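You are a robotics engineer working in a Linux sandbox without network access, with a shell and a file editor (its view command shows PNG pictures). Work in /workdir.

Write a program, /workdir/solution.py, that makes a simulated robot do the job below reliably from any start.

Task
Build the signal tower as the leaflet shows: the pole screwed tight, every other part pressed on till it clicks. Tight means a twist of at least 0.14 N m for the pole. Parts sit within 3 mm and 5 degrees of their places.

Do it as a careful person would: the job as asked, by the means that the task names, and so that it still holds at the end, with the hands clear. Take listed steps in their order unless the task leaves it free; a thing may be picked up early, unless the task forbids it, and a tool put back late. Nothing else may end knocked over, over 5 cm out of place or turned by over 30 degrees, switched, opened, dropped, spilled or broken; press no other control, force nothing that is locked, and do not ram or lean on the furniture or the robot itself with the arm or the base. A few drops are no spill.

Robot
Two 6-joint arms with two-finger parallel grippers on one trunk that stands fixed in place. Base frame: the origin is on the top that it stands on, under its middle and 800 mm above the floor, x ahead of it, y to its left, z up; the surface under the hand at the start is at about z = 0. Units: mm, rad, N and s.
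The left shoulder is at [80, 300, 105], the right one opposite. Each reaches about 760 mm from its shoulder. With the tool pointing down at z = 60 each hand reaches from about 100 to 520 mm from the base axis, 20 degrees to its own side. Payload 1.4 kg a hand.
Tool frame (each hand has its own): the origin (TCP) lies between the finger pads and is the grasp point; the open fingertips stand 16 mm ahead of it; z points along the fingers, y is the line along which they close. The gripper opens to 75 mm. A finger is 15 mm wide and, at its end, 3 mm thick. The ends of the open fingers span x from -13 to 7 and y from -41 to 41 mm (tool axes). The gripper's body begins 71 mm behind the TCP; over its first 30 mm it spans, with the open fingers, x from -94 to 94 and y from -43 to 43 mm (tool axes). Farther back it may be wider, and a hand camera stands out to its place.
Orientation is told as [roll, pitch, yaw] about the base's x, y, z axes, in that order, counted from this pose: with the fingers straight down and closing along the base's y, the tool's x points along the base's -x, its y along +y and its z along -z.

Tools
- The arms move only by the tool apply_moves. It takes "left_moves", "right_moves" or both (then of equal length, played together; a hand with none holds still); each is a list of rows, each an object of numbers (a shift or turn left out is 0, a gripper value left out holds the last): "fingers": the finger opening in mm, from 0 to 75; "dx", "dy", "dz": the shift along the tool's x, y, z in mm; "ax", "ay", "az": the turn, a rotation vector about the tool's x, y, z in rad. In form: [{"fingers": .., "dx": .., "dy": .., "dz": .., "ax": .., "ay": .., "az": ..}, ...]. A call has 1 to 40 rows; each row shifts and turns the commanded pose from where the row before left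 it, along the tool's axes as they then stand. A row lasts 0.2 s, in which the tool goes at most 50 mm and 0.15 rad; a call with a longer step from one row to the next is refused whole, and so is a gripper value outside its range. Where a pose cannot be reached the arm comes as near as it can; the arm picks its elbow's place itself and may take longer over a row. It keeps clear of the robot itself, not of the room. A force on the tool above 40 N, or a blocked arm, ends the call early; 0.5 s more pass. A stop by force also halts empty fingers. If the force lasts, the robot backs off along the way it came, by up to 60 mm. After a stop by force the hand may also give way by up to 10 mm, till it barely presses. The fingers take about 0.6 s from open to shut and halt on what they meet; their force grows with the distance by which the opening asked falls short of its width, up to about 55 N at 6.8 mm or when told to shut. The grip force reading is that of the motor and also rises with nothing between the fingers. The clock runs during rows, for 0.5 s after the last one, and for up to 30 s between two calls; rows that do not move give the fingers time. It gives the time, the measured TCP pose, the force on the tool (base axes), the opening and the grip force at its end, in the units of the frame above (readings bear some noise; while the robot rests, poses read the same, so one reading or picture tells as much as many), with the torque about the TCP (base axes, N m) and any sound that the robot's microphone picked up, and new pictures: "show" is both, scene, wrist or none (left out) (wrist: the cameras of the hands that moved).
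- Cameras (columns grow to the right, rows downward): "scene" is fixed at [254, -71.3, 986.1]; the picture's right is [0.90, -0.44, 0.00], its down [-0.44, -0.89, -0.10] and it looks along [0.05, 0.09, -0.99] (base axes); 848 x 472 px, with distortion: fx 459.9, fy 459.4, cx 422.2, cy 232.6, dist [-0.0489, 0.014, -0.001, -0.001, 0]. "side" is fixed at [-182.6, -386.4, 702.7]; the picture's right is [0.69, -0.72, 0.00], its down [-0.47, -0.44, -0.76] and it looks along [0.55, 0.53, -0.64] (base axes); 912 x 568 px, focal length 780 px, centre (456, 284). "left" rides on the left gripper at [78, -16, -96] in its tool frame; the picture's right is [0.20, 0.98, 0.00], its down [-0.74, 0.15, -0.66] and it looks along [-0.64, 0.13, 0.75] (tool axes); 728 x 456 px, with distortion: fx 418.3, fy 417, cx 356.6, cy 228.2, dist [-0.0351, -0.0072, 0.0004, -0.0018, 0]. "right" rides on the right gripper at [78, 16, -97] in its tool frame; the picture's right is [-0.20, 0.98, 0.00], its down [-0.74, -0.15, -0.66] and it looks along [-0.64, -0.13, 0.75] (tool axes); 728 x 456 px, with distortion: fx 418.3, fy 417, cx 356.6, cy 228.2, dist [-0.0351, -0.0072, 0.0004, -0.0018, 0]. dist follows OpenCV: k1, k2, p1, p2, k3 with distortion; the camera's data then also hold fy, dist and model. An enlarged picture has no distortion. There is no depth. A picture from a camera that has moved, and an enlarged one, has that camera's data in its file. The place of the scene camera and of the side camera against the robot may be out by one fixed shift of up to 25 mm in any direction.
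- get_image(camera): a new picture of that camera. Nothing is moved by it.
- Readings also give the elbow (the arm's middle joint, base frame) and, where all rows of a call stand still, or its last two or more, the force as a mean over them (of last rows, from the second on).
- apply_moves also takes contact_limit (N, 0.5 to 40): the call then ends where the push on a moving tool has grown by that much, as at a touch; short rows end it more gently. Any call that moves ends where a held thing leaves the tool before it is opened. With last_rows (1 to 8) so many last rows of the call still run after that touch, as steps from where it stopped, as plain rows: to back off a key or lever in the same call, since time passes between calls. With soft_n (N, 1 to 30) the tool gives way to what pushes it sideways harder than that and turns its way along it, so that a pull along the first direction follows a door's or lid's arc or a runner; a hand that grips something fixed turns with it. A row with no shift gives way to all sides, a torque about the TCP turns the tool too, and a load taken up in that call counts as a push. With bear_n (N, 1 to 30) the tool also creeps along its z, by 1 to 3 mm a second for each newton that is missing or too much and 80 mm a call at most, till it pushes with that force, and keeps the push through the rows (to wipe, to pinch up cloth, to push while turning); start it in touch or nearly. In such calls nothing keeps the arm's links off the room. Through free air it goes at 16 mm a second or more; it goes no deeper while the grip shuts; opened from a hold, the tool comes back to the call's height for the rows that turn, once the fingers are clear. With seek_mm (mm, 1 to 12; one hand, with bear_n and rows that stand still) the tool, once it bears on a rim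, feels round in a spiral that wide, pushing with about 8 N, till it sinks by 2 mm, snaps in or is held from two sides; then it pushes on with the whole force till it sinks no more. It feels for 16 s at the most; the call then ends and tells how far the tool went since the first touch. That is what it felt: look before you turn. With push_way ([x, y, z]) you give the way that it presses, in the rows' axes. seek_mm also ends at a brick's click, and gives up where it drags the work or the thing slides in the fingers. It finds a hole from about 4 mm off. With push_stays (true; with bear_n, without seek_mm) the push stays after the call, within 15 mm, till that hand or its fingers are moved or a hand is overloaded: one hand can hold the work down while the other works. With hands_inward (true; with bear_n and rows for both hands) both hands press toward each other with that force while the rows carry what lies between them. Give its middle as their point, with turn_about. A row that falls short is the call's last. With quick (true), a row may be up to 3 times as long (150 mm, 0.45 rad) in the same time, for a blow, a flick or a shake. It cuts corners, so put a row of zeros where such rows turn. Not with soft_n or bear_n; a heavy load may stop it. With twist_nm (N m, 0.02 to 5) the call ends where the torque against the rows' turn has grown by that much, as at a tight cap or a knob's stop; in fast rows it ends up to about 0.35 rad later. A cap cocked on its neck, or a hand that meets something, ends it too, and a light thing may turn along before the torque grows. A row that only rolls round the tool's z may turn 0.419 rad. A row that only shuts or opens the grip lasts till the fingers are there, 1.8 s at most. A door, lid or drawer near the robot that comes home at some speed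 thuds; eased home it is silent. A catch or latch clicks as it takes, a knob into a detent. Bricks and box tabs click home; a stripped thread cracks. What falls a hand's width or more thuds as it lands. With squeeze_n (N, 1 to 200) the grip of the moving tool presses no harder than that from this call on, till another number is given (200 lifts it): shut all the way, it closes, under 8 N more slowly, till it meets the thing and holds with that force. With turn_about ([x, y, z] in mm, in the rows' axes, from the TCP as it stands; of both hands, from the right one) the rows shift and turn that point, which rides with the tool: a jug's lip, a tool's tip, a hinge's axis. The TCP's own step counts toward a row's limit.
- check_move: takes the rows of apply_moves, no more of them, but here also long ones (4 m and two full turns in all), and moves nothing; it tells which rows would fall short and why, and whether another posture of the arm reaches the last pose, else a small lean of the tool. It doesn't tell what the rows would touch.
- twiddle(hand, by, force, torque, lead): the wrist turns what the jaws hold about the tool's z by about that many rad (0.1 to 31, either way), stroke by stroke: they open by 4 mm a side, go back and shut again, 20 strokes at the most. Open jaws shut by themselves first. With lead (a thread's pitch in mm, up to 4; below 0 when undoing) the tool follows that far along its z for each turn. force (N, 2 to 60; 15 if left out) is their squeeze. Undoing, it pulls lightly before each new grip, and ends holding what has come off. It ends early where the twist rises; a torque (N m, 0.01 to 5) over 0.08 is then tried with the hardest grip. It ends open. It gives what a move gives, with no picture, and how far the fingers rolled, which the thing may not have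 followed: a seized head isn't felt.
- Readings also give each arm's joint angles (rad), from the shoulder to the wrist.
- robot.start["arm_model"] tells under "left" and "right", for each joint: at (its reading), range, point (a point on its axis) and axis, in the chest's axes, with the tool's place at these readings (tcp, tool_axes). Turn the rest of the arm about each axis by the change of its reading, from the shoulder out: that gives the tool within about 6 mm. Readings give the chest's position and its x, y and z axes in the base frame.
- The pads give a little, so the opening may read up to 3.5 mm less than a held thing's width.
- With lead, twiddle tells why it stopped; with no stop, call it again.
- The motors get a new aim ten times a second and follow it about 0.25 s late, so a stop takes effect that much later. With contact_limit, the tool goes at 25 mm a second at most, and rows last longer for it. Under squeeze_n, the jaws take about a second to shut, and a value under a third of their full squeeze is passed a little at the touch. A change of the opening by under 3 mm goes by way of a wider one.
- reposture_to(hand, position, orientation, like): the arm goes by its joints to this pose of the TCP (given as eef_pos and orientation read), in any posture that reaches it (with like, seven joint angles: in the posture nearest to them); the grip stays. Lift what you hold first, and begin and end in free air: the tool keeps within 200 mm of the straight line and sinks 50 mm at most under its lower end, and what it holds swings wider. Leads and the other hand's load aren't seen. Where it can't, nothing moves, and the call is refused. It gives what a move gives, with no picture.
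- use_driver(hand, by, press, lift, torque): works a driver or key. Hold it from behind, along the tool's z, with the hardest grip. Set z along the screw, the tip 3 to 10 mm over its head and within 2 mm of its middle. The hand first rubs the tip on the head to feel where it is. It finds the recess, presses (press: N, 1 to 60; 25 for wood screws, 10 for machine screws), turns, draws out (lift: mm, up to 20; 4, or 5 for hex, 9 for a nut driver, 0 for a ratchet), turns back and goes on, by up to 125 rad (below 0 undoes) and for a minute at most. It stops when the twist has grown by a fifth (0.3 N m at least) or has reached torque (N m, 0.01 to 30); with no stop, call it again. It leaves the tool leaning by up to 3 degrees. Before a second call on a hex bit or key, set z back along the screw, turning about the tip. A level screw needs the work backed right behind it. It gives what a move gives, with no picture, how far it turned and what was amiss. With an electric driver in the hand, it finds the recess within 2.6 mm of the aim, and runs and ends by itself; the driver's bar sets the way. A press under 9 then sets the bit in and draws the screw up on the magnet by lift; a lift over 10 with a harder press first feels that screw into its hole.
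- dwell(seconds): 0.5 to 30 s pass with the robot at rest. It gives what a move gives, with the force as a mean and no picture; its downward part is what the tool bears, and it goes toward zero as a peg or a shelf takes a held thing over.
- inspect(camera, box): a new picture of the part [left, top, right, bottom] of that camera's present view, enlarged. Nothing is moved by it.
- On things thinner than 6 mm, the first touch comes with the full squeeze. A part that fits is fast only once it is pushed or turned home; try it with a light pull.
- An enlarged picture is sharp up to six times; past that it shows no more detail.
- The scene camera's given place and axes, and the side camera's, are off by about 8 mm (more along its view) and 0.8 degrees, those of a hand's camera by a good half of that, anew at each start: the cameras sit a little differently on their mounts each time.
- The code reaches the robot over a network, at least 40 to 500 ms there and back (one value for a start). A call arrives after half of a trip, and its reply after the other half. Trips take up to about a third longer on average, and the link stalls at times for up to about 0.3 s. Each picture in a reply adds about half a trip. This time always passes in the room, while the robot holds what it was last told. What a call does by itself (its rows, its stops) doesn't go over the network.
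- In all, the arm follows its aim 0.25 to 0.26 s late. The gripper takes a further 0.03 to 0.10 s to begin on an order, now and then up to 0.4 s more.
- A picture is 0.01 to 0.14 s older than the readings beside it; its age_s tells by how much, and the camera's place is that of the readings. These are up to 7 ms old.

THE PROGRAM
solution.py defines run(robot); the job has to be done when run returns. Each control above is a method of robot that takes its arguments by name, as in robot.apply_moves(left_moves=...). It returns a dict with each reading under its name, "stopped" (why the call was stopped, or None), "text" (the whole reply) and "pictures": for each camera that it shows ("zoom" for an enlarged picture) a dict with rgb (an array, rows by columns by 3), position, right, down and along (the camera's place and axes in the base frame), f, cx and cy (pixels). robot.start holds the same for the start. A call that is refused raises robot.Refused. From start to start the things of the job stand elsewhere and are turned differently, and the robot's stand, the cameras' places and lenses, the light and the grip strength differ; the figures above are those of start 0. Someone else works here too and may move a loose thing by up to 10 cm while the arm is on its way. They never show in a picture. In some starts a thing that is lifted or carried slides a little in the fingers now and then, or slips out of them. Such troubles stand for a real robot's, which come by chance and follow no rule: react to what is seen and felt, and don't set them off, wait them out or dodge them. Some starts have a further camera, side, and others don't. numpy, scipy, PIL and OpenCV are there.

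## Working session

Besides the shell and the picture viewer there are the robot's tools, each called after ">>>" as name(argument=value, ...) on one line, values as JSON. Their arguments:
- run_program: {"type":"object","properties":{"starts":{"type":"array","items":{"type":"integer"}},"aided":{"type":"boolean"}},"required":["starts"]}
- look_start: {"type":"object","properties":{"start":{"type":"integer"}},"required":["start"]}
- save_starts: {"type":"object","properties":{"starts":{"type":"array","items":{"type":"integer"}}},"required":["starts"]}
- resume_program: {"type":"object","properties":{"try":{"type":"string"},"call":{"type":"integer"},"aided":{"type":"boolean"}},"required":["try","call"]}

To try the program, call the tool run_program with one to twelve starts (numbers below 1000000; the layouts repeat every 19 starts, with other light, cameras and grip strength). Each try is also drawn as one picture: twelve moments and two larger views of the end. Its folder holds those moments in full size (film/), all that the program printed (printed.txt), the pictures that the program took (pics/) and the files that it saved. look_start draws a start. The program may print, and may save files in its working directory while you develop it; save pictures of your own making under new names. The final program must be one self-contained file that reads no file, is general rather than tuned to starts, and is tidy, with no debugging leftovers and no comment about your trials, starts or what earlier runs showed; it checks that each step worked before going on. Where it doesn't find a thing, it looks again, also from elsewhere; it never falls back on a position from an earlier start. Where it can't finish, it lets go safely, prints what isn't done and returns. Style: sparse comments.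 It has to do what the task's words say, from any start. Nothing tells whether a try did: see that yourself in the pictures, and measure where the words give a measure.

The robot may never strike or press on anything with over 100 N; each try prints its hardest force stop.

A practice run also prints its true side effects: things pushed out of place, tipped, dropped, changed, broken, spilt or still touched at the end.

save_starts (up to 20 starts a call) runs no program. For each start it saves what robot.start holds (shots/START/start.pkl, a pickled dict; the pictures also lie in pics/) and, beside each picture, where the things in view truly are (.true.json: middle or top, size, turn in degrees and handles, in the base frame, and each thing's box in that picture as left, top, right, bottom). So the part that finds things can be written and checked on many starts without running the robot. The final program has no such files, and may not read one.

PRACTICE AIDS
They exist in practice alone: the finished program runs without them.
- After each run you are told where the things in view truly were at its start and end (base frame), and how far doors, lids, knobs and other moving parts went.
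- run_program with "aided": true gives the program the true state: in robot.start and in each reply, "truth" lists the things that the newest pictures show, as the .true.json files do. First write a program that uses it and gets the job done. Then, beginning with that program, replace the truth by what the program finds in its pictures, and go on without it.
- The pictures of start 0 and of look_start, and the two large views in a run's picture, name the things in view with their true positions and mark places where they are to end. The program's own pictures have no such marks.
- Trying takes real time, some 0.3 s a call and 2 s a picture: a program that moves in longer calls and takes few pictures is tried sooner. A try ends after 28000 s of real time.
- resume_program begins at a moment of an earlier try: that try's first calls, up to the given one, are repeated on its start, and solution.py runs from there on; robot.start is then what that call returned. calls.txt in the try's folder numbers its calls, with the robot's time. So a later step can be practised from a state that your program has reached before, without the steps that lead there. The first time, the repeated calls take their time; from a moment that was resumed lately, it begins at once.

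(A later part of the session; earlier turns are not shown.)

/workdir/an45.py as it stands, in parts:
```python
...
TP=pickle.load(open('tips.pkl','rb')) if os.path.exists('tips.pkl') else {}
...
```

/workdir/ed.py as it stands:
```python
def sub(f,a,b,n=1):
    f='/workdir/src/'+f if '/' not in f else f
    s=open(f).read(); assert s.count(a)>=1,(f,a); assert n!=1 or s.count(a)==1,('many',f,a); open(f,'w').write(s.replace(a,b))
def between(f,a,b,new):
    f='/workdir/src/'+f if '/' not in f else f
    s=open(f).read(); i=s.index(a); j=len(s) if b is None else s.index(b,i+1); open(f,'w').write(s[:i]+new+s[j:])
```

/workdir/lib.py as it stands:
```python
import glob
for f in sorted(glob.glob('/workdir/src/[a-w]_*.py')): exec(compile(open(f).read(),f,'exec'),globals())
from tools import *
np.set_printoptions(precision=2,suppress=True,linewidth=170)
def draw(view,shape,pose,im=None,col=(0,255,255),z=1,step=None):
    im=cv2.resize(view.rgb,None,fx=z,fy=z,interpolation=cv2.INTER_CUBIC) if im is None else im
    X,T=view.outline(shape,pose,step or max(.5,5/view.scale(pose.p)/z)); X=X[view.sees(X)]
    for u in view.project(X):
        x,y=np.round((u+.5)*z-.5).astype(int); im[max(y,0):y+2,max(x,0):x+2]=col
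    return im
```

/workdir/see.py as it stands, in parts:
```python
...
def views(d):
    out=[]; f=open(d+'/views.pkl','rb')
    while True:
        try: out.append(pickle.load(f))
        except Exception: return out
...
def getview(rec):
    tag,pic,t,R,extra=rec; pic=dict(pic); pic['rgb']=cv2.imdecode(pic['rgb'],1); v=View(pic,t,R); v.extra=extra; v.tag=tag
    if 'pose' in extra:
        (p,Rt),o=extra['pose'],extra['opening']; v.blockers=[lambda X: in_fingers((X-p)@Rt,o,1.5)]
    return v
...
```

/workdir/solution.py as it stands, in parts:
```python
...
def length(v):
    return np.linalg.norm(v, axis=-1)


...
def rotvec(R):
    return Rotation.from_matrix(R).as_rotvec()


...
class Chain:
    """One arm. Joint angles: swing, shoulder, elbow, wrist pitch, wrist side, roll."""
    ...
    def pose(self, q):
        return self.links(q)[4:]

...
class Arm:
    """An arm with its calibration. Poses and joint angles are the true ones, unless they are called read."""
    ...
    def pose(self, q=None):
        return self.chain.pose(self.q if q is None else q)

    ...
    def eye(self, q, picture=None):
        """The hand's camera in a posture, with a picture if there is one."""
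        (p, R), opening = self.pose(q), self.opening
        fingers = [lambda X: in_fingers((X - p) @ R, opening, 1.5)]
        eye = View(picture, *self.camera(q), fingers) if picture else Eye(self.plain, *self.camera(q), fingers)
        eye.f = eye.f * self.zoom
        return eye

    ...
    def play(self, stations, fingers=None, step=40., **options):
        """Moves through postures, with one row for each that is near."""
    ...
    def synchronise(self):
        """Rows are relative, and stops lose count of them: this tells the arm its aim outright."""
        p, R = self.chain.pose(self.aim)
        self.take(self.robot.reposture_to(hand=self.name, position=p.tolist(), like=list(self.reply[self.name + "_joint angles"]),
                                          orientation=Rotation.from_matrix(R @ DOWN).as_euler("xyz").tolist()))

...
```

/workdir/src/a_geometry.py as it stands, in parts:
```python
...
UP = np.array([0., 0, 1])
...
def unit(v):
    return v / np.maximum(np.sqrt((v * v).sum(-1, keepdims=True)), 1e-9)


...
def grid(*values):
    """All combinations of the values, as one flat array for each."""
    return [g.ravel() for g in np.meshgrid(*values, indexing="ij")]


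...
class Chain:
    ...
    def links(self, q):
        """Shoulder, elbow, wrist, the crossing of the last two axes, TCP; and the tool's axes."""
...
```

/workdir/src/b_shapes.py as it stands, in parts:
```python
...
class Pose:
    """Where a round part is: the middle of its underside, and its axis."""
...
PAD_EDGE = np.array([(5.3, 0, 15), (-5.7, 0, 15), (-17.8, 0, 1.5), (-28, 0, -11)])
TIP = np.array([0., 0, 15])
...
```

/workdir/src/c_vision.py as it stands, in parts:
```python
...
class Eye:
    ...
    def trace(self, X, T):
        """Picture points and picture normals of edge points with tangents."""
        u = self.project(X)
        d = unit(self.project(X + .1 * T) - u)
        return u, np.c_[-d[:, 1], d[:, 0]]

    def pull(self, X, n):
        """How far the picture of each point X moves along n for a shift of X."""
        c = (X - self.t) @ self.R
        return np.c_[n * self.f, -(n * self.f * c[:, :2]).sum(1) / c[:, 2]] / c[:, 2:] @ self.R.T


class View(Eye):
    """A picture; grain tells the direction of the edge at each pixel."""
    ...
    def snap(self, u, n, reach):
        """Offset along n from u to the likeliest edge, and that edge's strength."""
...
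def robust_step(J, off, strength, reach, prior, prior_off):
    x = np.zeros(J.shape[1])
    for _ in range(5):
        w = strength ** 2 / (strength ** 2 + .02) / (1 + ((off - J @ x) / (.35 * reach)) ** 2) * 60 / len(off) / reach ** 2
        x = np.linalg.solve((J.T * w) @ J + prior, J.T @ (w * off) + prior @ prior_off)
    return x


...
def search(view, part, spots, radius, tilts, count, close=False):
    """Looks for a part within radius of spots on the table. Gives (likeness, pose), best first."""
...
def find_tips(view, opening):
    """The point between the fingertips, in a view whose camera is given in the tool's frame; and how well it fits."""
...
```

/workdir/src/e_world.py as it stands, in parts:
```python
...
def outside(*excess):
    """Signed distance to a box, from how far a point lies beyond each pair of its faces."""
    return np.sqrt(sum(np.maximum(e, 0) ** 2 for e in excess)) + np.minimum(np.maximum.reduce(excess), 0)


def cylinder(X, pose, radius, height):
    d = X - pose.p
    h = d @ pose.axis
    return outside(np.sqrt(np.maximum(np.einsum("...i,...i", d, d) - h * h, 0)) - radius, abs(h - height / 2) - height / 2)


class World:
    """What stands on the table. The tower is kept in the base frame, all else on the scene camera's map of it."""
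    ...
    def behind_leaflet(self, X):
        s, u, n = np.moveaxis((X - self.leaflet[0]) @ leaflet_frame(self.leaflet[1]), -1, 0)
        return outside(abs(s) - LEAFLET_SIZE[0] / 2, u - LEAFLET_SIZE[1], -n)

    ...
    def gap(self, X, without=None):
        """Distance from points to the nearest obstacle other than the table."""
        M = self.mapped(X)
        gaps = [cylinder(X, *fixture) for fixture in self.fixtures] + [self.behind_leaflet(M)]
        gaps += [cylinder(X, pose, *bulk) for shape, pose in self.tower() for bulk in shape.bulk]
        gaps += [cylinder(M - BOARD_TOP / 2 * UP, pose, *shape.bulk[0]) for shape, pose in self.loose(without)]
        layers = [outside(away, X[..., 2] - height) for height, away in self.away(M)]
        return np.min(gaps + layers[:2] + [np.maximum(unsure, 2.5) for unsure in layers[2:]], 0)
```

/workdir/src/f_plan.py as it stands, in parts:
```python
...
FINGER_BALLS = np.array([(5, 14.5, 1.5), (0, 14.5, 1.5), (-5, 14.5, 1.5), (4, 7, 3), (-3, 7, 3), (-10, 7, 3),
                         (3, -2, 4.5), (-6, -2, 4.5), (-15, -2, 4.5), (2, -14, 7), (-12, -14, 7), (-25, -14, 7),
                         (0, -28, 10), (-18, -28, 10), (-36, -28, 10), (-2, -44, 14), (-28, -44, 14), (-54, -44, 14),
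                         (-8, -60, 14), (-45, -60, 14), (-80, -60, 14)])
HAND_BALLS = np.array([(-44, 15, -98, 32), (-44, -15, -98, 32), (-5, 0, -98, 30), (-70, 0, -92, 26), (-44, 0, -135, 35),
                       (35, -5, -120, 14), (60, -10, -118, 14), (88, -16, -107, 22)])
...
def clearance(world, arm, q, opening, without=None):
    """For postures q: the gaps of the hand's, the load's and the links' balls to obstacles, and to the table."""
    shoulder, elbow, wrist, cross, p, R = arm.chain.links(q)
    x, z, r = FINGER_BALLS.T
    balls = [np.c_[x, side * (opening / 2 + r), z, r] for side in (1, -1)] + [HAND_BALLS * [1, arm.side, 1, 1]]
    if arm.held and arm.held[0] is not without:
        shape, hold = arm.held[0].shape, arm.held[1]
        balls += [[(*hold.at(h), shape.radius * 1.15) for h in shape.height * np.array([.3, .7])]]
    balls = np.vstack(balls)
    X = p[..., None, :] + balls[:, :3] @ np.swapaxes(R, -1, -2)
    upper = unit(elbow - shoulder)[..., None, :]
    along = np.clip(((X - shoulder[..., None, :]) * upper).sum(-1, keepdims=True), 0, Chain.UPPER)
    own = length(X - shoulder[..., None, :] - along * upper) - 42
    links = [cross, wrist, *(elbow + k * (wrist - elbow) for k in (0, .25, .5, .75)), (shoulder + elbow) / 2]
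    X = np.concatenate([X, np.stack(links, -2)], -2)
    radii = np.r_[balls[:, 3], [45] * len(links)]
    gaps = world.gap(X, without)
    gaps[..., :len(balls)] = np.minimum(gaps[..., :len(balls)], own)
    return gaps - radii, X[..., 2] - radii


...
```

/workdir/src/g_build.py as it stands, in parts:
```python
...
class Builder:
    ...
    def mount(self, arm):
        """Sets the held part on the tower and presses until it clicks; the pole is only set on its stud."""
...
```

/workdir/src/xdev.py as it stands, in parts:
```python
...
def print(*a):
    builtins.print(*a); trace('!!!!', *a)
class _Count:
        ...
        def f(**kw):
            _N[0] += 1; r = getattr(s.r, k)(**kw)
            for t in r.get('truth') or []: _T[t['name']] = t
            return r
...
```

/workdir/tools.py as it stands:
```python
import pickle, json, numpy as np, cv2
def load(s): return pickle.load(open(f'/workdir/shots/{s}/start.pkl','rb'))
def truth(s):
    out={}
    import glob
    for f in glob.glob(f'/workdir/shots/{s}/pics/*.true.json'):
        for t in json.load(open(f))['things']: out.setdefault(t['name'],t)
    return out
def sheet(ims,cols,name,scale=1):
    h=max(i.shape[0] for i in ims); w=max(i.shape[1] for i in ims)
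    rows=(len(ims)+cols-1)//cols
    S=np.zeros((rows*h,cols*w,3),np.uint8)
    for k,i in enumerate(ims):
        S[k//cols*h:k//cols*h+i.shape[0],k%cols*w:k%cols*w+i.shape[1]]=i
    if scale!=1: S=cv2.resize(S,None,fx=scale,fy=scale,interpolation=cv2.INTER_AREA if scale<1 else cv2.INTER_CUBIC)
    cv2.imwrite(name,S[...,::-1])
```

```bash
cd /workdir; export OMP_NUM_THREADS=1 OPENBLAS_NUM_THREADS=1; python - <<'E'
from ed import *
between('c_vision.py','def find_tips','def find_screws','''def find_tips(views, t, R, opening):
    """The point between the fingertips in the frame of a hand's camera, which sits at about t, R in the tool's frame."""
    blend = np.uint8(np.mean([view.rgb for view in views], 0))
    view = View(dict(rgb=blend, f=views[0].f[0], fy=views[0].f[1], cx=views[0].c[0], cy=views[0].c[1]), t, R)
    share = np.linspace(.1, .9, 10)[:, None, None]
    X = (PAD_EDGE[:-1] + share * np.diff(PAD_EDGE, axis=0)).reshape(-1, 3) + [0, opening / 2, 0]
    X, T = np.vstack([X, X * [1, -1, 1]]), np.tile(np.diff(PAD_EDGE, axis=0), (2 * len(share), 1))
    found = []
    for shift in np.transpose(grid(range(-8, 9, 4), range(-8, 9, 4), range(-16, 17, 8))) @ R.T:
        for px in (8, 5, 3, 2, 1.5, 1.5):
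            u, n = view.trace(X + shift, unit(T))
            off, strength = view.snap(u, n, px)
            shift = shift + robust_step(view.pull(X + shift, n), off, strength, px, np.eye(3) / 100, -shift)
        found.append((np.mean(strength / (strength + .2) * (abs(off) < .8)), (TIP + shift - t) @ R))
    return max(found, key=lambda f: f[0])[1]


''')
E
cat > an46.py <<'E'
from see import *
import time
D=pickle.load(open('cal4.pkl','rb')); TP=pickle.load(open('tips.pkl','rb')); ims=[]
class Fake:
    def __init__(s,st): s.start=st
for d,(s,rows,f0,f1) in D.items():
    rb=Fake(load(s)); V=views(d)
    for i,a in enumerate([Arm(rb,'left'),Arm(rb,'right')]):
        vs=[getview(V[r['n']-1]) for r in rows if r['arm']==a.name]; t=time.time()
        tip=find_tips(vs,*a.mount,75.); print(s,a.name,tip-TP[d][i],tip-(TIP-a.mount[0])@a.mount[1],round(time.time()-t,1)); TP[d][i]=tip
        if s in(5,6): ims.append(np.uint8(np.mean([v.rgb for v in vs],0)))
pickle.dump(TP,open('tips.pkl','wb')); sheet(ims,2,'v/see.png',.6)
E
python an46.py; sed -i '/^go(np/d' an45.py; python an45.py
```

```text
0 left [-0.01 -0.04 -0.07] [-2.16 -1.33  3.43] 1.3
0 right [-0.03 -0.03 -0.04] [-0.55  0.89 -6.99] 1.2
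1 left [ 0.   -0.01  0.08] [ 0.85  0.2  10.58] 1.1
1 right [ 0.01  0.03 -0.02] [-3.5  -0.49 -5.41] 1.2
10 left [ 0.01 -0.04 -0.06] [-0.73  0.44 -9.84] 1.1
10 right [-0.02 -0.07 -0.07] [-5.74 -3.53  5.  ] 1.0
2 left [ 0.02 -0.04 -0.07] [ 3.27 -0.91 -5.83] 0.9
2 right [ 0.01 -0.02 -0.01] [ 3.27 -2.75  6.39] 0.8
3 left [ 0.01 -0.03  0.03] [4.46 1.35 6.57] 0.9
3 right [ 0.02  0.14 -0.12] [ 5.87 -1.43  1.73] 0.8
4 left [ 0.01 -0.03 -0.07] [-1.91  0.07 -2.95] 1.3
4 right [-0.   -0.01 -0.  ] [-1.38 -2.68  2.7 ] 0.9
5 left [ 0.02 -0.09 -0.06] [-1.23 -1.1   6.58] 1.0
5 right [-3.53  0.03 13.54] [-4.64  3.83 11.9 ] 1.1
6 left [-0.01  0.06  0.03] [-3.91 -1.71  2.65] 1.1
6 right [ 0.01  0.08 -0.02] [-1.32  4.53  7.17] 1.3
7 left [ 0.04 -0.16 -0.08] [ 1.17 -3.67  7.01] 1.1
7 right [ 0.02  0.05 -0.01] [-4.29 -0.49  2.84] 1.2
8 left [ 0.04 -0.08 -0.11] [-2.88  0.13 -1.86] 1.1
8 right [-0.05 -0.05 -0.07] [-3.02 -6.27  7.35] 1.3
9 left [0.01 0.04 0.03] [-2.17  2.52  5.73] 1.1
9 right [-0.01 -0.07 -0.03] [ 0.28  3.33 -6.89] 1.0
0 14 foot err [0.93 0.56] worst 2.6 rms [0.88 0.89 1.  ] tips [0.1 0.8 0.6] [0.4 0.1 0.2] 0.9
1 14 foot err [ 3.02 -0.91] worst 2.7 rms [0.99 1.05 1.11] tips [-0.3 -1.2  0.1] [0.3 0.2 0.1] 0.8
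10 14 foot err [1.28 1.12] worst 2.2 rms [0.59 0.78 0.78] tips [ 0.6 -0.5  0.3] [0.2 0.1 0.2] 0.9
2 14 foot err [1.07 0.44] worst 2.2 rms [0.72 0.73 0.82] tips [-0.   0.7  0.2] [0.3 0.3 0.6] 1.1
3 14 foot err [5.04 0.46] worst 3.5 rms [0.99 1.21 1.43] tips [ 0.3 -0.1  0.3] [-0.1  0.1  0.1] 1.0
4 12 foot err [ 0.76 -0.11] worst 2.3 rms [1.05 0.79 0.99] tips [ 0.9 -0.6  0.2] [ 0.2 -0.2  0.3] 0.8
5 11 foot err [ 2.72 -0.98] worst 2.5 rms [1.09 0.75 1.04] tips [ 0.1 -0.7 -0.1] [-0.1  0.2  0. ] 0.8
6 13 foot err [6.1  0.97] worst 3.1 rms [0.96 1.02 1.24] tips [ 0.4 -0.7  0.1] [-0.2  0.6 -0.1] 0.8
7 12 foot err [2.4  0.79] worst 2.3 rms [0.88 0.82 0.86] tips [0.7 0.2 0.2] [ 0.1 -0.2  0.3] 0.7
8 12 foot err [ 0.86 -0.93] worst 2.9 rms [1.09 0.92 0.69] tips [-0.3 -0.3  0.1] [ 0.3 -0.1  0.2] 0.8
9 13 foot err [6.32 0.7 ] worst 3.9 rms [0.91 1.06 1.35] tips [-0.2 -0.1  0.2] [0.1 0.7 0.4] 0.8
[0. 0. 0. 0. 0. 0.] [0. 0. 0. 0. 0. 0.] foot mean [2.77 0.19] sd [2.03 0.76] rms [0.96 0.89 1.  ] tilt [0.29 0.24]
```

```bash
cd /workdir; grep -h -m3 -B3 "robot's body" runs/019_start9/trace.txt runs/019_start10/trace.txt | sed -E 's/ +/ /g' | cut -c1-420; grep -h "plan pole" runs/019_start9/trace.txt runs/019_start10/trace.txt | cut -c1-200 | head -5; grep -h "^  plan" runs/01[89]*/trace.txt | grep -o "q \[[^]]*\]" | tr -d 'q[]' | awk '{if($3>135)print}' | sort -k3 -n | tail -12
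```

```text
 view 31 search pole 4.2s [(0.61, 90), (0.6, 90), (0.48, 59), (0.44, 61), (0.43, 18)]
 inspect pole (array([187.4, 170.2, 14.8]), 90, array([ 0.2, 5.8, -7.1])) truth (array([171., 171., 13.]), 90)
 plan pole 0.9s left slant -60.0 [32.9 0. 24. ] q [-91. -29. 161. 45. 30. -96.] pick [1.7] mount [0.8] None
 #83 160s l pick<fetch [158.2 189.7 87.3] lag [0 0 0 0 0 0] F [0.5, -0.7, -0.7] Mz 0.05 op 39.8 0.0 ["left hand out of reach, approached as far as the arm can: row 26 (row 26: the arm would meet the robot's body; short by 5.0 mm and 0.122 rad)"]
--
 view 33 search pole 4.8s [(0.63, 90), (0.5, 64), (0.45, 49), (0.44, 51), (0.42, 118)]
 inspect pole (array([187.2, 170.7, 14.7]), 90, array([-0.6, 0.9, -7.2])) truth (array([171., 171., 13.]), 90)
 plan pole 0.8s left slant -60.0 [32.9 0. 24. ] q [-91. -30. 161. 45. 29. -96.] pick [1.8] mount [0.8] None
 #94 192s l pick<fetch [157.5 192.4 89.1] lag [0 0 0 0 0 0] F [0.9, 0.1, 0.0] Mz 0.02 op 39.8 0.0 ["left hand out of reach, approached as far as the arm can: row 25 (row 25: the arm would meet the robot's body; short by 3.0 mm and 0.087 rad)"]
--
 view 89 search pole 3.0s [(0.62, 89), (0.57, 96), (0.46, 88), (0.44, 74), (0.44, 46)]
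 inspect pole (array([186.6, 170.8, 14.9]), 89, array([ 1.8, 0.1, -0.9])) truth (array([171., 171., 13.]), 90)
 plan pole 0.6s left slant -60.0 [32.9 0. 24. ] q [-91. -30. 161. 46. 29. -96.] pick [1.5] mount [0.8] None
 #315 919s l pick<fetch [155.9 187.4 88. ] lag [0 0 0 0 0 0] F [0.6, 0.4, 0.9] Mz 0.0 op 40.2 0.0 ["left hand out of reach, approached as far as the arm can: row 27 (row 27: the arm would meet the robot's body; short by 4.0 mm and 0.122 rad)"]
--
 plan pole 0.9s left slant -60.0 [22.2 0. 25.5] q [-92. -12. 152. 60. 26. -80.] pick [0.4] mount [1.5] None
 #89 164s l pick<fetch [143.7 189.7 73.5] lag [ -7 7 10 -14 13 -8] F [0.2, -0.4, -0.5] Mz 0.05 op 40.0 0.0 
 view 32 refind pole [-1.7 -0.1 0.6] turned 0.4 share 0.91 like 0.73
 #92 167s l pick<fetch [149.3 194.9 56. ] lag [0 0 0 0 0 0] F [-0.3, -0.4, -0.8] Mz 0.02 op 40.0 0.1 ["left hand out of reach, approached as far as the arm can: row 3 (row 3: the arm would meet the robot's body; short by 10.0 mm and 0.0 rad)"]
--
 view 34 search pole 4.6s [(0.67, 89), (0.66, 89), (0.52, 68), (0.51, 75), (0.49, 82)]
 inspect pole (array([169.6, 207.4, 14.5]), 89, array([-0.2, 0.5, -6.6])) truth (array([176., 204., 12.]), 90)
 plan pole 0.8s left slant 50.0 [-21.4 0. 28. ] q [-70. -40. 156. 54. 38. 75.] pick [0.6] mount [2.9] None
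 #106 200s l pick<fetch [133.4 187.8 101.1] lag [0 0 0 0 0 0] F [0.0, -0.6, 1.1] Mz 0.01 op 39.9 0.1 ["left hand out of reach, approached as far as the arm can: row 18 (row 18: the arm would meet the robot's body; short by 14.0 mm and 0.07 rad)"]
--
 view 36 search pole 4.4s [(0.66, 89), (0.56, 97), (0.52, 74), (0.46, 44), (0.45, 14)]
 inspect pole (array([169.3, 208. , 14.4]), 89, array([-0.4, 1. , -6.6])) truth (array([176., 204., 12.]), 90)
 plan pole 0.9s left slant 50.0 [-21.4 0. 28. ] q [-70. -40. 156. 54. 38. 75.] pick [0.6] mount [2.9] None
 #119 231s l pick<fetch [130.6 189.6 105.2] lag [0 0 0 0 0 0] F [0.2, 0.7, 0.9] Mz -0.01 op 39.9 0.1 ["left hand out of reach, approached as far as the arm can: row 18 (row 18: the arm would meet the robot's body; short by 15.0 mm and 0.07 rad)"]
  plan pole 0.9s left slant -60.0 [32.9  0.  24. ] q [-91. -29. 161.  45.  30. -96.] pick [1.7] mount [0.8] None
  plan pole 0.8s left slant -60.0 [32.9  0.  24. ] q [-91. -30. 161.  45.  29. -96.] pick [1.8] mount [0.8] None
  plan pole 0.6s left slant -60.0 [32.9  0.  24. ] q [-91. -30. 161.  46.  29. -96.] pick [1.5] mount [0.8] None
  plan pole 0.9s left slant -60.0 [22.2  0.  25.5] q [-92. -12. 152.  60.  26. -80.] pick [0.4] mount [1.5] None
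  plan pole 0.8s left slant 50.0 [-21.4   0.   28. ] q [-70. -40. 156.  54.  38.  75.] pick [0.6] mount [2.9] None
  27. -33. 152.  41. -31. -55.
 -92. -12. 152.  60.  26. -80.
 -70. -40. 156.  54.  38.  75.
 -70. -40. 156.  54.  38.  75.
 -70. -40. 156.  54.  38.  75.
 -70. -40. 156.  54.  38.  75.
 -70. -40. 156.  54.  38.  75.
 -70. -40. 156.  54.  38.  75.
 -70. -40. 156.  54.  38.  75.
 -91. -29. 161.  45.  30. -96.
 -91. -30. 161.  45.  29. -96.
 -91. -30. 161.  46.  29. -96.
```

```bash
cd /workdir; cat > exp_self.py <<'E'

import pickle
def run(robot):
    rng = np.random.default_rng(0); log = []
    arms = [Arm(robot, "left"), Arm(robot, "right")]
    PARK = np.array([1.55, -.25, 1.75, .9, 0, 0])
    for k, arm in enumerate(arms):
        other = arms[1 - k]
        other.play([PARK * [other.side, 1, 1, 1, 1, 1]]); other.synchronise()
        home = np.array([-.6 * arm.side, .1, 1.7, 1.2, 0, 0]); arm.play([home]); arm.synchronise()
        n = 0
        while n < (500 if k == 0 else 150):
            q = rng.uniform(Chain.LOW + .05, Chain.HIGH - .05); q[0] = -arm.side * rng.uniform(-.6, 2.0); q[4] *= .75
            p, R = arm.pose(q)
            near = min(length((p - arm.chain.base)[:2]), length(p[:2]))
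            if not (5 < p[2] < 260 and R[2, 2] < -.2 and near < 230 and p[0] > 20): continue
            n += 1
            aims = np.linspace(arm.aim, q, 41); p, R = arm.nominal.pose(aims)
            steps = np.c_[np.einsum("nij,ni->nj", R[:-1], np.diff(p, axis=0)), rotvec(R[:-1].transpose(0, 2, 1) @ R[1:])]
            rows = [dict(zip(("dx", "dy", "dz", "ax", "ay", "az"), row.tolist())) for row in steps]
            rows[0]["fingers"] = 75. if n % 2 else 35.
            try: r = robot.check_move(**{arm.name + "_moves": rows}); text = r["text"]
            except robot.Refused as e: text = "REFUSED " + str(e)
            log.append((arm.name, aims, rows[0]["fingers"], text))
            if n < 6 and k == 0: print(text[:400])
        pickle.dump(log, open("self.pkl", "wb"))
E
cat src/[a-d]_*.py exp_self.py > solution.py
```

```text
(no output)
```

>>> run_program(starts=[0])

```text
start 0: the program ran to its end; ended at 84 s after 658 calls; force stops 0; side effects: none; picture: runs/020_start0/film.png
truly, at the start (base frame, mm): tower foot middle [422.0, 96.0, 17.0], turned 156.0 degrees; pole middle [354.0, 350.0, 31.0], turned 30.0 degrees; terminal unit middle [384.0, 261.0, 31.0], turned 152.0 degrees; green plug-in lamp middle [511.0, 297.0, 16.0], turned -23.0 degrees; green lens middle [264.0, -108.0, 36.0], turned -26.0 degrees; yellow plug-in lamp middle [208.0, 257.0, 16.0], turned 136.0 degrees; yellow lens middle [288.0, -199.0, 36.0], turned 37.0 degrees; red plug-in lamp middle [300.0, 199.0, 28.0], turned -123.0 degrees; red lens middle [400.0, -50.0, 24.0], turned 45.0 degrees; top cover middle [252.0, 327.0, 21.0], turned -19.0 degrees; clear spacer middle [390.0, -295.0, 16.0], turned -90.0 degrees; clear spacer middle [390.0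, -295.0, 9.0], turned -90.0 degrees; white diode module middle [390.0, -351.0, 25.0], turned -90.0 degrees; resistor module middle [363.0, -323.0, 10.0], turned 0.0 degrees; lamp board middle [360.0, 266.0, 12.0], turned -90.0 degrees; power lead middle [355.0, -250.0, 10.0]
truly, at the end (base frame, mm): tower foot middle [422.0, 96.0, 17.0], turned 156.0 degrees; pole middle [354.0, 350.0, 31.0], turned 30.0 degrees; terminal unit middle [384.0, 261.0, 31.0], turned 152.0 degrees; green plug-in lamp middle [511.0, 297.0, 16.0], turned -23.0 degrees; green lens middle [264.0, -108.0, 36.0], turned -26.0 degrees; yellow plug-in lamp middle [208.0, 257.0, 16.0], turned 136.0 degrees; yellow lens middle [288.0, -199.0, 36.0], turned 37.0 degrees; red plug-in lamp middle [300.0, 199.0, 28.0], turned -123.0 degrees; red lens middle [400.0, -50.0, 24.0], turned 45.0 degrees; top cover middle [252.0, 327.0, 21.0], turned -19.0 degrees; lens board middle [363.0, -153.0, 8.0], turned -91.0 degrees; power lead middle [355.0, -250.0, 10.0]; power block middle [250.0, -281.0, 17.0], turned -90.0 degrees; clear spacer middle [390.0, -295.0, 16.0], turned -90.0 degrees; three-stud link middle [278.0, -323.0, 16.0], turned -90.0 degrees; two-stud link middle [320.0, -323.0, 16.0], turned 0.0 degrees
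truly, parts that move: fan turns from 0 (shut) to 360 (open) degrees: -0 at the start, -0 to -0 on the way, -0 at the end
left hand would fall short: row 39, 40 (row 39: the arm would meet the robot's body; short by 2.0 mm and 0.087 rad; no clear posture reaches the last pose from here; it does with the tool turned by [-0.209, 0.035, -0.14] rad about the base axes)
left hand would fall short: row 30, 31, 32, 33, 34, 35, 36, 37, 38, 39, 40 (row 30: the arm would meet the robot's body; short by 8.0 mm and 0.035 rad; no clear posture reaches the last pose from here)
left hand would fall short: row 38, 39, 40 (row 38: the arm would meet the robot's body; short by 2.0 mm and 0.052 rad; no clear posture reaches the last pose from here; it does with the tool turned by [-0.192, -0.052, -0.175] rad about the base axes)
every row is in reach
every row is in reach
```

```bash
cd /workdir; export OMP_NUM_THREADS=1 OPENBLAS_NUM_THREADS=1; cat > an47.py <<'E'
from lib import *
import re,collections
L=pickle.load(open('runs/020_start0/self.pkl','rb'))
class Fake:
    def __init__(s,st): s.start=st
rb=Fake(load(0)); arms={n:Arm(rb,n) for n in('left','right')}
why=collections.Counter(); free=[];hit=[]
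for name,aims,op,text in L:
    m=re.search(r'\(row (\d+): ([^;]*);',text); why[m[2] if m else text[:40]]+=1
    n=int(m[1]) if m else 41
    mir=np.array([1,1,1,1,1,1]) if name=='left' else np.array([-1,1,1,1,-1,-1])
    free+=[np.r_[q*mir,op] for q in aims[max(1,n-12):n]]
    if m and 'body' in m[2]: hit.append(np.r_[aims[n]*mir,op,name=='left'])
free,hit=np.array(free),np.array(hit); arm=arms['left']
if __name__=='__main__':
    print(why,len(free),len(hit))
    w=World(list(arms.values())); w.layers=[]
    def parts(Q):
        out=[]
        for q in Q:
            sh,el,wr,cr,p,R=arm.chain.links(q[:6]); x,z,r=FINGER_BALLS.T
            balls=np.vstack([np.c_[x,s*(q[6]/2+r),z,r] for s in(1,-1)]+[HAND_BALLS]); X=p+balls[:,:3]@R.T
            X=np.vstack([X,cr,wr,el]); rad=np.r_[balls[:,3],45,45,45]
            up=unit(el-sh); al=np.clip((X-sh)@up,0,264); own=length(X-sh-al[:,None]*up)-42-rad; own[-3:]=999
            g=[cylinder(X,*f)-rad for f in w.fixtures[:2]]+[own]
            out.append([k.min() for k in g]+[k.argmin() for k in g])
        return np.array(out)
    H,F=parts(hit),parts(free)
    print('hit min gap pct',np.percentile(H[:,:3].min(1),[0,5,25,50,75,95,100]),'free',np.percentile(F[:,:3].min(1),[0,1,5,25,50]))
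    for k in range(3):
        s=H[:,:3].argmin(1)==k; print(k,s.sum(),np.percentile(H[s,k],[0,10,50,90,100]),collections.Counter(H[s,3+k].astype(int).tolist()).most_common(8))
        print('   free',np.percentile(F[:,k],[0,1,5]))
E
python an47.py
```

```text
Counter({'every row is in reach': 431, "the arm would meet the robot's body": 217, 'the arm would meet the other arm': 2}) 7800 217
hit min gap pct [-95.77 -71.72 -20.27  -7.98   3.95  30.85  67.64] free [-104.75  -63.15  -29.63   10.92   33.46]
0 62 [-95.77 -86.4  -48.94  -7.54  67.64] [(51, 15), (50, 15), (49, 12), (41, 3), (20, 2), (45, 2), (36, 2), (46, 2)]
   free [-104.75  -63.15  -29.63]
1 39 [-18.85 -14.16  -7.33  14.87  42.84] [(49, 17), (0, 4), (20, 3), (41, 3), (21, 2), (36, 2), (43, 2), (9, 1)]
   free [-18.97  -1.49  13.46]
2 116 [-22.92 -16.72  -2.33  21.13  44.14] [(49, 61), (15, 18), (36, 9), (39, 7), (41, 4), (38, 3), (43, 3), (12, 2)]
   free [-24.26  -5.88   6.34]
```

```bash
cd /workdir; export OMP_NUM_THREADS=1 OPENBLAS_NUM_THREADS=1; cat > an48.py <<'E'
from an47 import *
np.set_printoptions(precision=0,suppress=True,linewidth=200)
w=World(list(arms.values()))
rows=[]
for q in hit:
    sh,el,wr,cr,p,R=arm.chain.links(q[:6]); x,z,r=FINGER_BALLS.T
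    balls=np.vstack([np.c_[x,s*(q[6]/2+r),z,r] for s in(1,-1)]+[HAND_BALLS]); X=p+balls[:,:3]@R.T; rad=balls[:,3]
    up=unit(el-sh); al=np.clip((X-sh)@up,0,264); own=length(X-sh-al[:,None]*up)-42-rad
    g=[cylinder(X,*f)-rad for f in w.fixtures[:2]]+[own]
    rows.append((min(k.min() for k in g),np.degrees(q[:6]),q[6],p,X[-1],cr,[int(k.min()) for k in g],[int(k.argmin()) for k in g]))
for r in sorted(rows,key=lambda r:-r[0])[:40]: print(*r[1:])
E
python an48.py
```

```text
[-67.  48.  70.  53. -44.  58.] 35.0 [ 112. -180.   48.] [ 106. -126.  177.] [ 247. -132.  143.] [77, 358, 188] [49, 49, 49]
[-78. -11. 143.  63.  33. -66.] 35.0 [206. 204.  62.] [207. 220. 201.] [ 95. 132. 172.] [79, 65, 53] [46, 38, 43]
[-29.  21. 128.  78. -16.  60.] 75.0 [121. 171.  35.] [157.  92. 145.] [268. 183. 124.] [94, 50, 44] [49, 11, 15]
[-59.  17. 128.  73.  -3. -46.] 35.0 [138. 215.  21.] [192. 238. 148.] [183.  93. 134.] [80, 42, 53] [41, 21, 49]
[-47.  19. 136.  69.  32.  62.] 75.0 [161. 272.   3.] [ 74. 176.  55.] [206. 143. 107.] [104, 43, 40] [49, 9, 15]
[-15.  19. 133.  80. -17.  84.] 35.0 [129. 188.  33.] [218. 109. 106.] [267. 245. 119.] [148, 40, 34] [0, 17, 17]
[-17.  17. 133.  78.  -1.  96.] 35.0 [137. 228.  12.] [204. 118.  66.] [266. 236. 126.] [149, 33, 35] [49, 5, 17]
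[-29.   4. 144.  64. -41.  46.] 75.0 [ 80. 136.  59.] [111. 135. 195.] [216. 213. 131.] [62, 39, 32] [21, 17, 18]
[-102.   -2.  143.   68.   47.  -31.] 35.0 [173. 177.  85.] [124. 214. 210.] [ 23. 126. 152.] [40, 59, 32] [46, 39, 49]
[-36. -31. 152.  55. -47. -92.] 75.0 [119. 144.  35.] [189. 264.  43.] [165. 224. 181.] [103, 38, 32] [41, 39, 39]
[-45. -22. 144.  63.  -4.  91.] 35.0 [118. 162.  34.] [ 81.  86. 145.] [168. 191. 196.] [31, 48, 36] [49, 17, 19]
[-53.  -7. 132.  77.   3.  66.] 35.0 [103. 190.  58.] [ 41. 120. 161.] [177. 146. 208.] [39, 44, 31] [49, 15, 15]
[-105.  -44.  154.   51.   11. -103.] 35.0 [ 84. 115.  54.] [159. 130. 171.] [ 30. 191. 198.] [42, 41, 30] [16, 43, 43]
[-105.  -48.  151.   55.   -1.  -75.] 35.0 [ 57. 140.  58.] [157. 191. 141.] [ 33. 201. 217.] [49, 35, 30] [17, 43, 43]
[-29.   5. 132.  74. -22.  44.] 75.0 [115. 168.  60.] [120. 133. 195.] [248. 198. 166.] [92, 41, 29] [49, 15, 15]
[-20. -12. 137.  77. -31. -86.] 35.0 [145. 216.  55.] [186. 339. 106.] [222. 240. 207.] [146, 37, 24] [41, 36, 36]
[-67.  19. 134.  66.  37.  43.] 75.0 [171. 233.   9.] [ 52. 201.  74.] [146.  94. 107.] [95, 29, 23] [46, 49, 49]
[-88.  23. 125. -32.   4. -54.] 75.0 [ 122. -203.   41.] [172. -72.  33.] [ 71. -70. 137.] [22, 314, 262] [46, 46, 46]
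[-76.   5. 133.  76.  16. -29.] 35.0 [146. 223.  58.] [143. 233. 197.] [110.  95. 166.] [60, 42, 21] [46, 30, 49]
[ -5.   8. 143.  67. -38. -79.] 75.0 [134. 223.   5.] [139. 355.  51.] [242. 284. 124.] [164, 22, 21] [23, 36, 39]
[-42. -53. 145.  65.   9. -59.] 35.0 [195. 261.  93.] [156. 365. 177.] [123. 242. 248.] [155, 26, 20] [41, 39, 39]
[-10.   9. 145.  72.  38. -79.] 35.0 [171. 420.  55.] [246. 406. 172.] [228. 271. 121.] [263, 20, 20] [46, 41, 41]
[-12.   7. 144.  71.  29. -34.] 35.0 [142. 387.  52.] [148. 365. 189.] [232. 263. 129.] [253, 25, 20] [43, 36, 39]
[-60. -32. 146.  72.  29. -50.] 35.0 [196. 286.  87.] [165. 334. 214.] [120. 196. 212.] [144, 25, 19] [46, 39, 40]
[-30.  12. 136.  69. -37.   8.] 35.0 [ 91. 159.  51.] [108. 198. 184.] [242. 194. 127.] [92, 50, 19] [21, 49, 49]
[-46.  -9. 142.  74.  26. -42.] 35.0 [182. 318.  71.] [168. 324. 209.] [173. 183. 177.] [166, 27, 18] [46, 36, 39]
[-48. -23. 149.  67.  31. -70.] 35.0 [211. 314.  66.] [209. 333. 204.] [149. 202. 180.] [168, 29, 18] [46, 43, 43]
[ 18. -24. 147.  68. -33.  88.] 35.0 [209. 216.  78.] [251. 212. 211.] [191. 344. 192.] [210, 30, 18] [0, 20, 20]
[-90. -52. 158.  34.  42.  28.] 35.0 [157. 132.  69.] [ 44. 212.  58.] [ 61. 188. 200.] [77, 19, 18] [43, 49, 48]
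[-11.  -1. 143.  76. -38.  77.] 35.0 [127. 148.  78.] [208. 127. 190.] [225. 267. 154.] [110, 26, 17] [0, 20, 20]
[-59.  16. 142.  66.  26.  54.] 75.0 [124. 272.  -1.] [ 30. 198.  70.] [159. 138. 101.] [112, 17, 21] [49, 9, 15]
[  1.  -7. 141.  74. -24.  38.] 35.0 [135. 209.  68.] [142. 191. 206.] [232. 302. 176.] [150, 26, 16] [49, 15, 15]
[-38. -32. 141.  77.  25. -66.] 35.0 [197. 329. 101.] [181. 368. 233.] [156. 225. 231.] [186, 27, 16] [46, 43, 38]
[  4. -18. 140.  71. -17.  31.] 35.0 [157. 235.  67.] [119. 208. 199.] [222. 311. 208.] [152, 28, 16] [49, 15, 15]
[-53. -41. 138.  76. -20. -82.] 35.0 [123. 193.  91.] [193. 292. 159.] [125. 214. 262.] [91, 24, 16] [20, 39, 36]
[  7. -43. 140.  72. -19.  32.] 35.0 [167. 238. 103.] [ 81. 205. 207.] [164. 313. 257.] [133, 21, 15] [49, 18, 15]
[-69. -49. 148.  59.   1. -44.] 35.0 [140. 187.  69.] [144. 308. 139.] [ 96. 208. 234.] [85, 14, 21] [41, 49, 39]
[-101.  -51.  152.   71.   54.  -95.] 35.0 [199. 179. 151.] [171. 214. 283.] [ 44. 223. 211.] [116, 13, 21] [42, 43, 41]
[  7. -47. 140.  75. -29.  14.] 35.0 [149. 221. 113.] [ 44. 228. 205.] [150. 311. 260.] [144, 15, 13] [49, 18, 15]
[-94.  44.  72.  50.  56.  -8.] 35.0 [ 172. -156.   75.] [ 88. -50. 107.] [  29. -167.  170.] [13, 280, 175] [49, 49, 49]
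```

View /workdir/start0/pics/000_side.png

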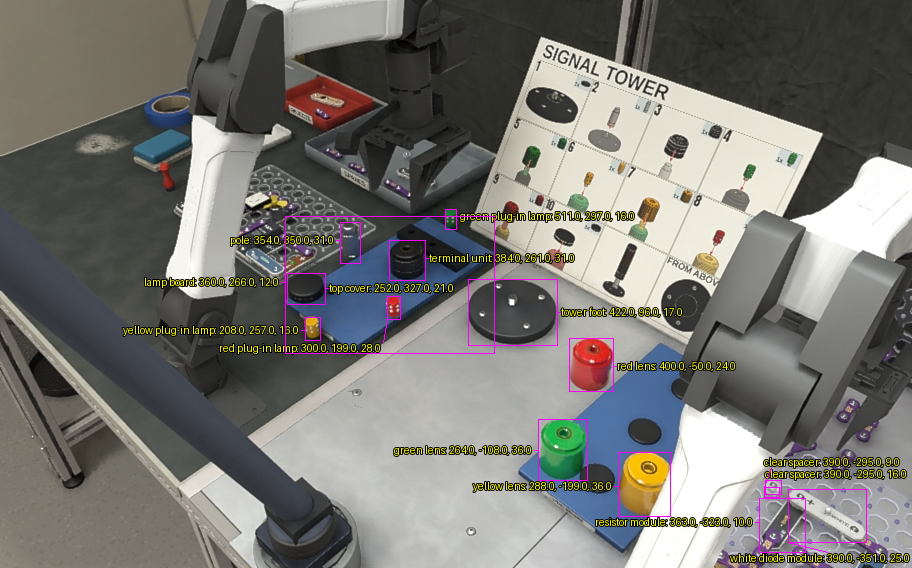

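```bash
cd /workdir; export OMP_NUM_THREADS=1 OPENBLAS_NUM_THREADS=1; cat > an49.py <<'E'
from an47 import *
from scipy.optimize import minimize
np.set_printoptions(precision=0,suppress=True,linewidth=200)
def prep(Q):
    sh,el,wr,cr,p,R=arm.chain.links(Q[:,:6]); x,z,r=FINGER_BALLS.T; out=[]
    B=np.array([np.vstack([np.c_[x,s*(o/2+r),z,r] for s in(1,-1)]+[HAND_BALLS]) for o in Q[:,6]])
    X=p[:,None]+B[...,:3]@R.transpose(0,2,1); return X,B[0,:,3],sh[:,None],unit(el-sh)[:,None],p
hit2=hit[arm.pose(hit[:,:6])[0][:,1]>-50]; fr=free[::2]; fr=fr[arm.pose(fr[:,:6])[0][:,1]>-50]
H,F=prep(hit2),prep(fr); base=arm.chain.base*[1,1,0]
def gap(D,x,parts=False):
    X,rad,sh,up,p=D; al=np.clip(((X-sh)*up).sum(-1,keepdims=True),x[4],264); own=length(X-sh-al*up)-x[0]
    g=np.array([own,cylinder(X,Pose(base+[x[5],0,0],UP),x[1],x[2])])-rad-np.r_[[0]*42,[x[3]]*5,[x[6]]*3]
    return g.min(-1) if parts else g.min((0,-1))
def loss(x): return np.logaddexp(0,gap(H,x)/4).mean()+2*np.logaddexp(0,-gap(F,x)/4).mean()
x=minimize(loss,[50,80,100,0,0,0,0],method='Powell').x; print(x)
for y in (x,[42,48,150,0,0,0,0],[60,80,100,0,0,0,0],[60,90,60,0,0,0,0],[65,95,60,0,0,0,0],[70,95,60,0,0,0,0]):
    print(y,'hit gaps',np.percentile(gap(H,y),[5,25,50,75,90,95,98,100]),'free',np.percentile(gap(F,y),[0,1,5,25,50]))
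E
python an49.py
```

```text
[   63.  1194.    90.     3.    -6. -1163.   -23.]
[   63.  1194.    90.     3.    -6. -1163.   -23.] hit gaps [-31. -20. -12.  -6.   2.   7.  14. 107.] free [-53. -22.  -6.  18.  40.]
[42, 48, 150, 0, 0, 0, 0] hit gaps [-18.  -9.   0.  20. 106. 138. 161. 185.] free [-22.  -6.   6.  31.  60.]
[60, 80, 100, 0, 0, 0, 0] hit gaps [-37. -27. -19.   2.  87. 118. 143. 167.] free [-40. -23. -13.  13.  42.]
[60, 90, 60, 0, 0, 0, 0] hit gaps [-37. -27. -19.   1.  87. 118. 142. 161.] free [-40. -25. -13.  13.  41.]
[65, 95, 60, 0, 0, 0, 0] hit gaps [-41. -32. -24.  -4.  82. 113. 137. 156.] free [-45. -30. -18.   8.  36.]
[70, 95, 60, 0, 0, 0, 0] hit gaps [-46. -35. -28.  -8.  78. 108. 133. 156.] free [-50. -33. -22.   3.  32.]
```

```bash
cd /workdir; export OMP_NUM_THREADS=1 OPENBLAS_NUM_THREADS=1; python - <<'E'
s=open('an49.py').read(); s=s[:s.index('def gap')]+'''
def gap(D,x,parts=False):
    X,rad,sh,up,p=D; al=np.clip(((X-sh)*up).sum(-1,keepdims=True),0,264); own=length(X-sh-al*up)-x[0]
    g=np.array([own,cylinder(X,Pose(base,UP),x[1],x[2]),outside(X[...,0]-x[3],X[...,2]-x[4],abs(X[...,1])-x[5])])-rad-np.r_[[0]*47,[x[6]]*3]
    return g.min(-1) if parts else g.min((0,-1))
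def loss(x): return np.logaddexp(0,gap(H,x)/4).mean()+2*np.logaddexp(0,-gap(F,x)/4).mean()
x=minimize(loss,[60,60,100,80,80,350,0],method='Nelder-Mead',options=dict(maxfev=900,initial_simplex=np.r_[[[60,60,100,80,80,350,0]],[60,60,100,80,80,350,0]+15*np.eye(7)])).x; print(x)
for y in (x,[60,60,100,85,85,380,0],[55,60,100,85,85,380,0],[60,48,150,90,90,380,0]):
    print(y,'hit gaps',np.percentile(gap(H,y),[5,25,50,75,90,95,98,100]),'free',np.percentile(gap(F,y),[0,1,5,25,50]),np.bincount(gap(H,y,True).argmin(0)))
Q=np.radians([[-91,-29,161,45,30,-96],[-92,-12,152,60,26,-80],[-70,-40,156,54,38,75],[27,-33,152,41,-31,-55]]); print(gap(prep(np.c_[Q,[40]*4]),[60,60,100,85,85,380,0],True))
'''
open('an49.py','w').write(s)
E
python an49.py
```

```text
[ 68.  65. 106.  42. 115. 362. -25.]
[ 68.  65. 106.  42. 115. 362. -25.] hit gaps [-31. -21. -13.  -6.   4.   9.  21.  83.] free [-50. -18.  -5.  18.  40.] [140  10  41]
[60, 60, 100, 85, 85, 380, 0] hit gaps [-40. -31. -21. -11.   2.   6.  14. 111.] free [-60. -31. -18.   6.  28.] [130   7  54]
[55, 60, 100, 85, 85, 380, 0] hit gaps [-38. -26. -17.  -7.   6.   8.  15. 111.] free [-60. -30. -15.  10.  32.] [122  10  59]
[60, 48, 150, 90, 90, 380, 0] hit gaps [-43. -31. -21. -12.   1.   3.  10. 106.] free [-65. -35. -20.   5.  27.] [129   2  60]
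[[  4.   1.   4.  20.]
 [ 16.   5.  23.  28.]
 [-38. -41. -55.  16.]]
```

```bash
cd /workdir; export OMP_NUM_THREADS=1 OPENBLAS_NUM_THREADS=1; python - <<'E'
from ed import *
sub('f_plan.py',"along * upper) - 42","along * upper) - 58")
sub('e_world.py',"+ [self.behind_leaflet(M)]","+ [self.behind_leaflet(M), outside(X[..., 0] - 65, X[..., 2] - 100, abs(X[..., 1]) - 370)]")
E
grep -n "search\|inspect" runs/019_start9/trace.txt | head -12 | cut -c1-200;  grep -n "search\|inspect" runs/019_start10/trace.txt | head -6 | cut -c1-200; grep -n "search green lens\|inspect green lens\|refind green lens" runs/019_start5/trace.txt | head -8 | cut -c1-200; python see.py r19_9 31 33 r19_10 31 34 -c 2 -z 0.8
```

```text
42:  #80 147s l inspect<locate [188.  190.3  95.4] lag [-10  -5  16 -15  -9  13] F [0.9, -0.7, 0.4] Mz 0.03 op 75.0 0.1  
43:    view 31 search pole 4.2s [(0.61, 90), (0.6, 90), (0.48, 59), (0.44, 61), (0.43, 18)]
44:  inspect pole (array([187.4, 170.2,  14.8]), 90, array([ 0.2,  5.8, -7.1])) truth (array([171., 171.,  13.]), 90)
51:  #91 179s l inspect<locate [190.9 193.5  94.6] lag [-4 -7 16  2 -9  7] F [-0.4, 0.8, 0.0] Mz -0.01 op 74.9 0.0  
52:    view 33 search pole 4.8s [(0.63, 90), (0.5, 64), (0.45, 49), (0.44, 51), (0.42, 118)]
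53:  inspect pole (array([187.2, 170.7,  14.7]), 90, array([-0.6,  0.9, -7.2])) truth (array([171., 171.,  13.]), 90)
60:  #102 212s l inspect<locate [187.5 193.9  93.1] lag [ 3  2  4  3 -9  4] F [1.5, 0.9, 0.9] Mz 0.01 op 75.0 0.1  
61:    view 35 search pole 4.6s [(0.49, 57), (0.44, 60), (0.43, 47), (0.41, 19), (0.39, 70)]
62:  #105 222s l inspect<locate [216.5 223.1 106.8] lag [-10   4  11 -14   0   8] F [-0.7, -0.3, 0.5] Mz 0.01 op 75.0 0.0  
63:    view 36 search pole 4.2s [(0.57, 85), (0.54, 79), (0.51, 92), (0.49, 90), (0.45, 70)]
64:  #108 236s l park<inspect [ 71.6 634.9 238.6] lag [  4   9 -23  -4   6  12] F [0.2, -0.4, -1.4] Mz -0.03 op 75.0 0.0  
65:  #110 244s r inspect<locate [178.6 145.9  88.4] lag [-5 10 -8  5 -4 -1] F [-1.0, -3.0, -0.8] Mz 0.01 op 75.3 0.0  
42:  #86 150s l inspect<locate [175.  221.5  98. ] lag [ -3   5  17 -17  -8   2] F [0.7, 0.4, 0.7] Mz -0.01 op 75.0 0.2  
43:    view 31 search pole 5.0s [(0.65, 89), (0.65, 89), (0.53, 69), (0.47, 13), (0.42, 46)]
44:  inspect pole (array([169.7, 207.3,  14.3]), 89, array([ 2.4,  3.6, -6.8])) truth (array([176., 204.,  12.]), 90)
53:  #103 190s l inspect<locate [179.1 226.3  97.2] lag [ -7   2  19 -11 -12  11] F [0.5, 0.3, 1.0] Mz -0.01 op 75.1 0.1  
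54:    view 34 search pole 4.6s [(0.67, 89), (0.66, 89), (0.52, 68), (0.51, 75), (0.49, 82)]
55:  inspect pole (array([169.6, 207.4,  14.5]), 89, array([-0.2,  0.5, -6.6])) truth (array([176., 204.,  12.]), 90)
293:    view 52 search green lens 5.5s [(0.61, 94), (0.48, 95), (0.36, 90), (0.31, 71), (0.29, 69)]
294:  inspect green lens (array([ 182.5, -114.4,   19.4]), 94, array([ 11. ,   6.4, -11.3])) truth (array([ 173., -129.,   25.]), 90)
297:    view 53 refind green lens [ 0.3  2.6 -0. ] turned 0.5 share 0.38 like -0.15
303:    view 55 search green lens 3.3s [(0.63, 93), (0.48, 71), (0.38, 62), (0.37, 89), (0.3, 69)]
304:  inspect green lens (array([ 182.7, -114.9,   18.9]), 93, array([  0.2,  -0.8, -11.9])) truth (array([ 173., -129.,   25.]), 90)
307:    view 56 refind green lens [-0.7  3.   0.3] turned 0.1 share 0.34 like -0.20
313:    view 58 search green lens 3.3s [(0.6, 93), (0.47, 70), (0.45, 89), (0.36, 66), (0.34, 63)]
314:  inspect green lens (array([ 183. , -114.8,   18.8]), 93, array([  0.4,  -0.3, -11.9])) truth (array([ 173., -129.,   25.]), 90)
```

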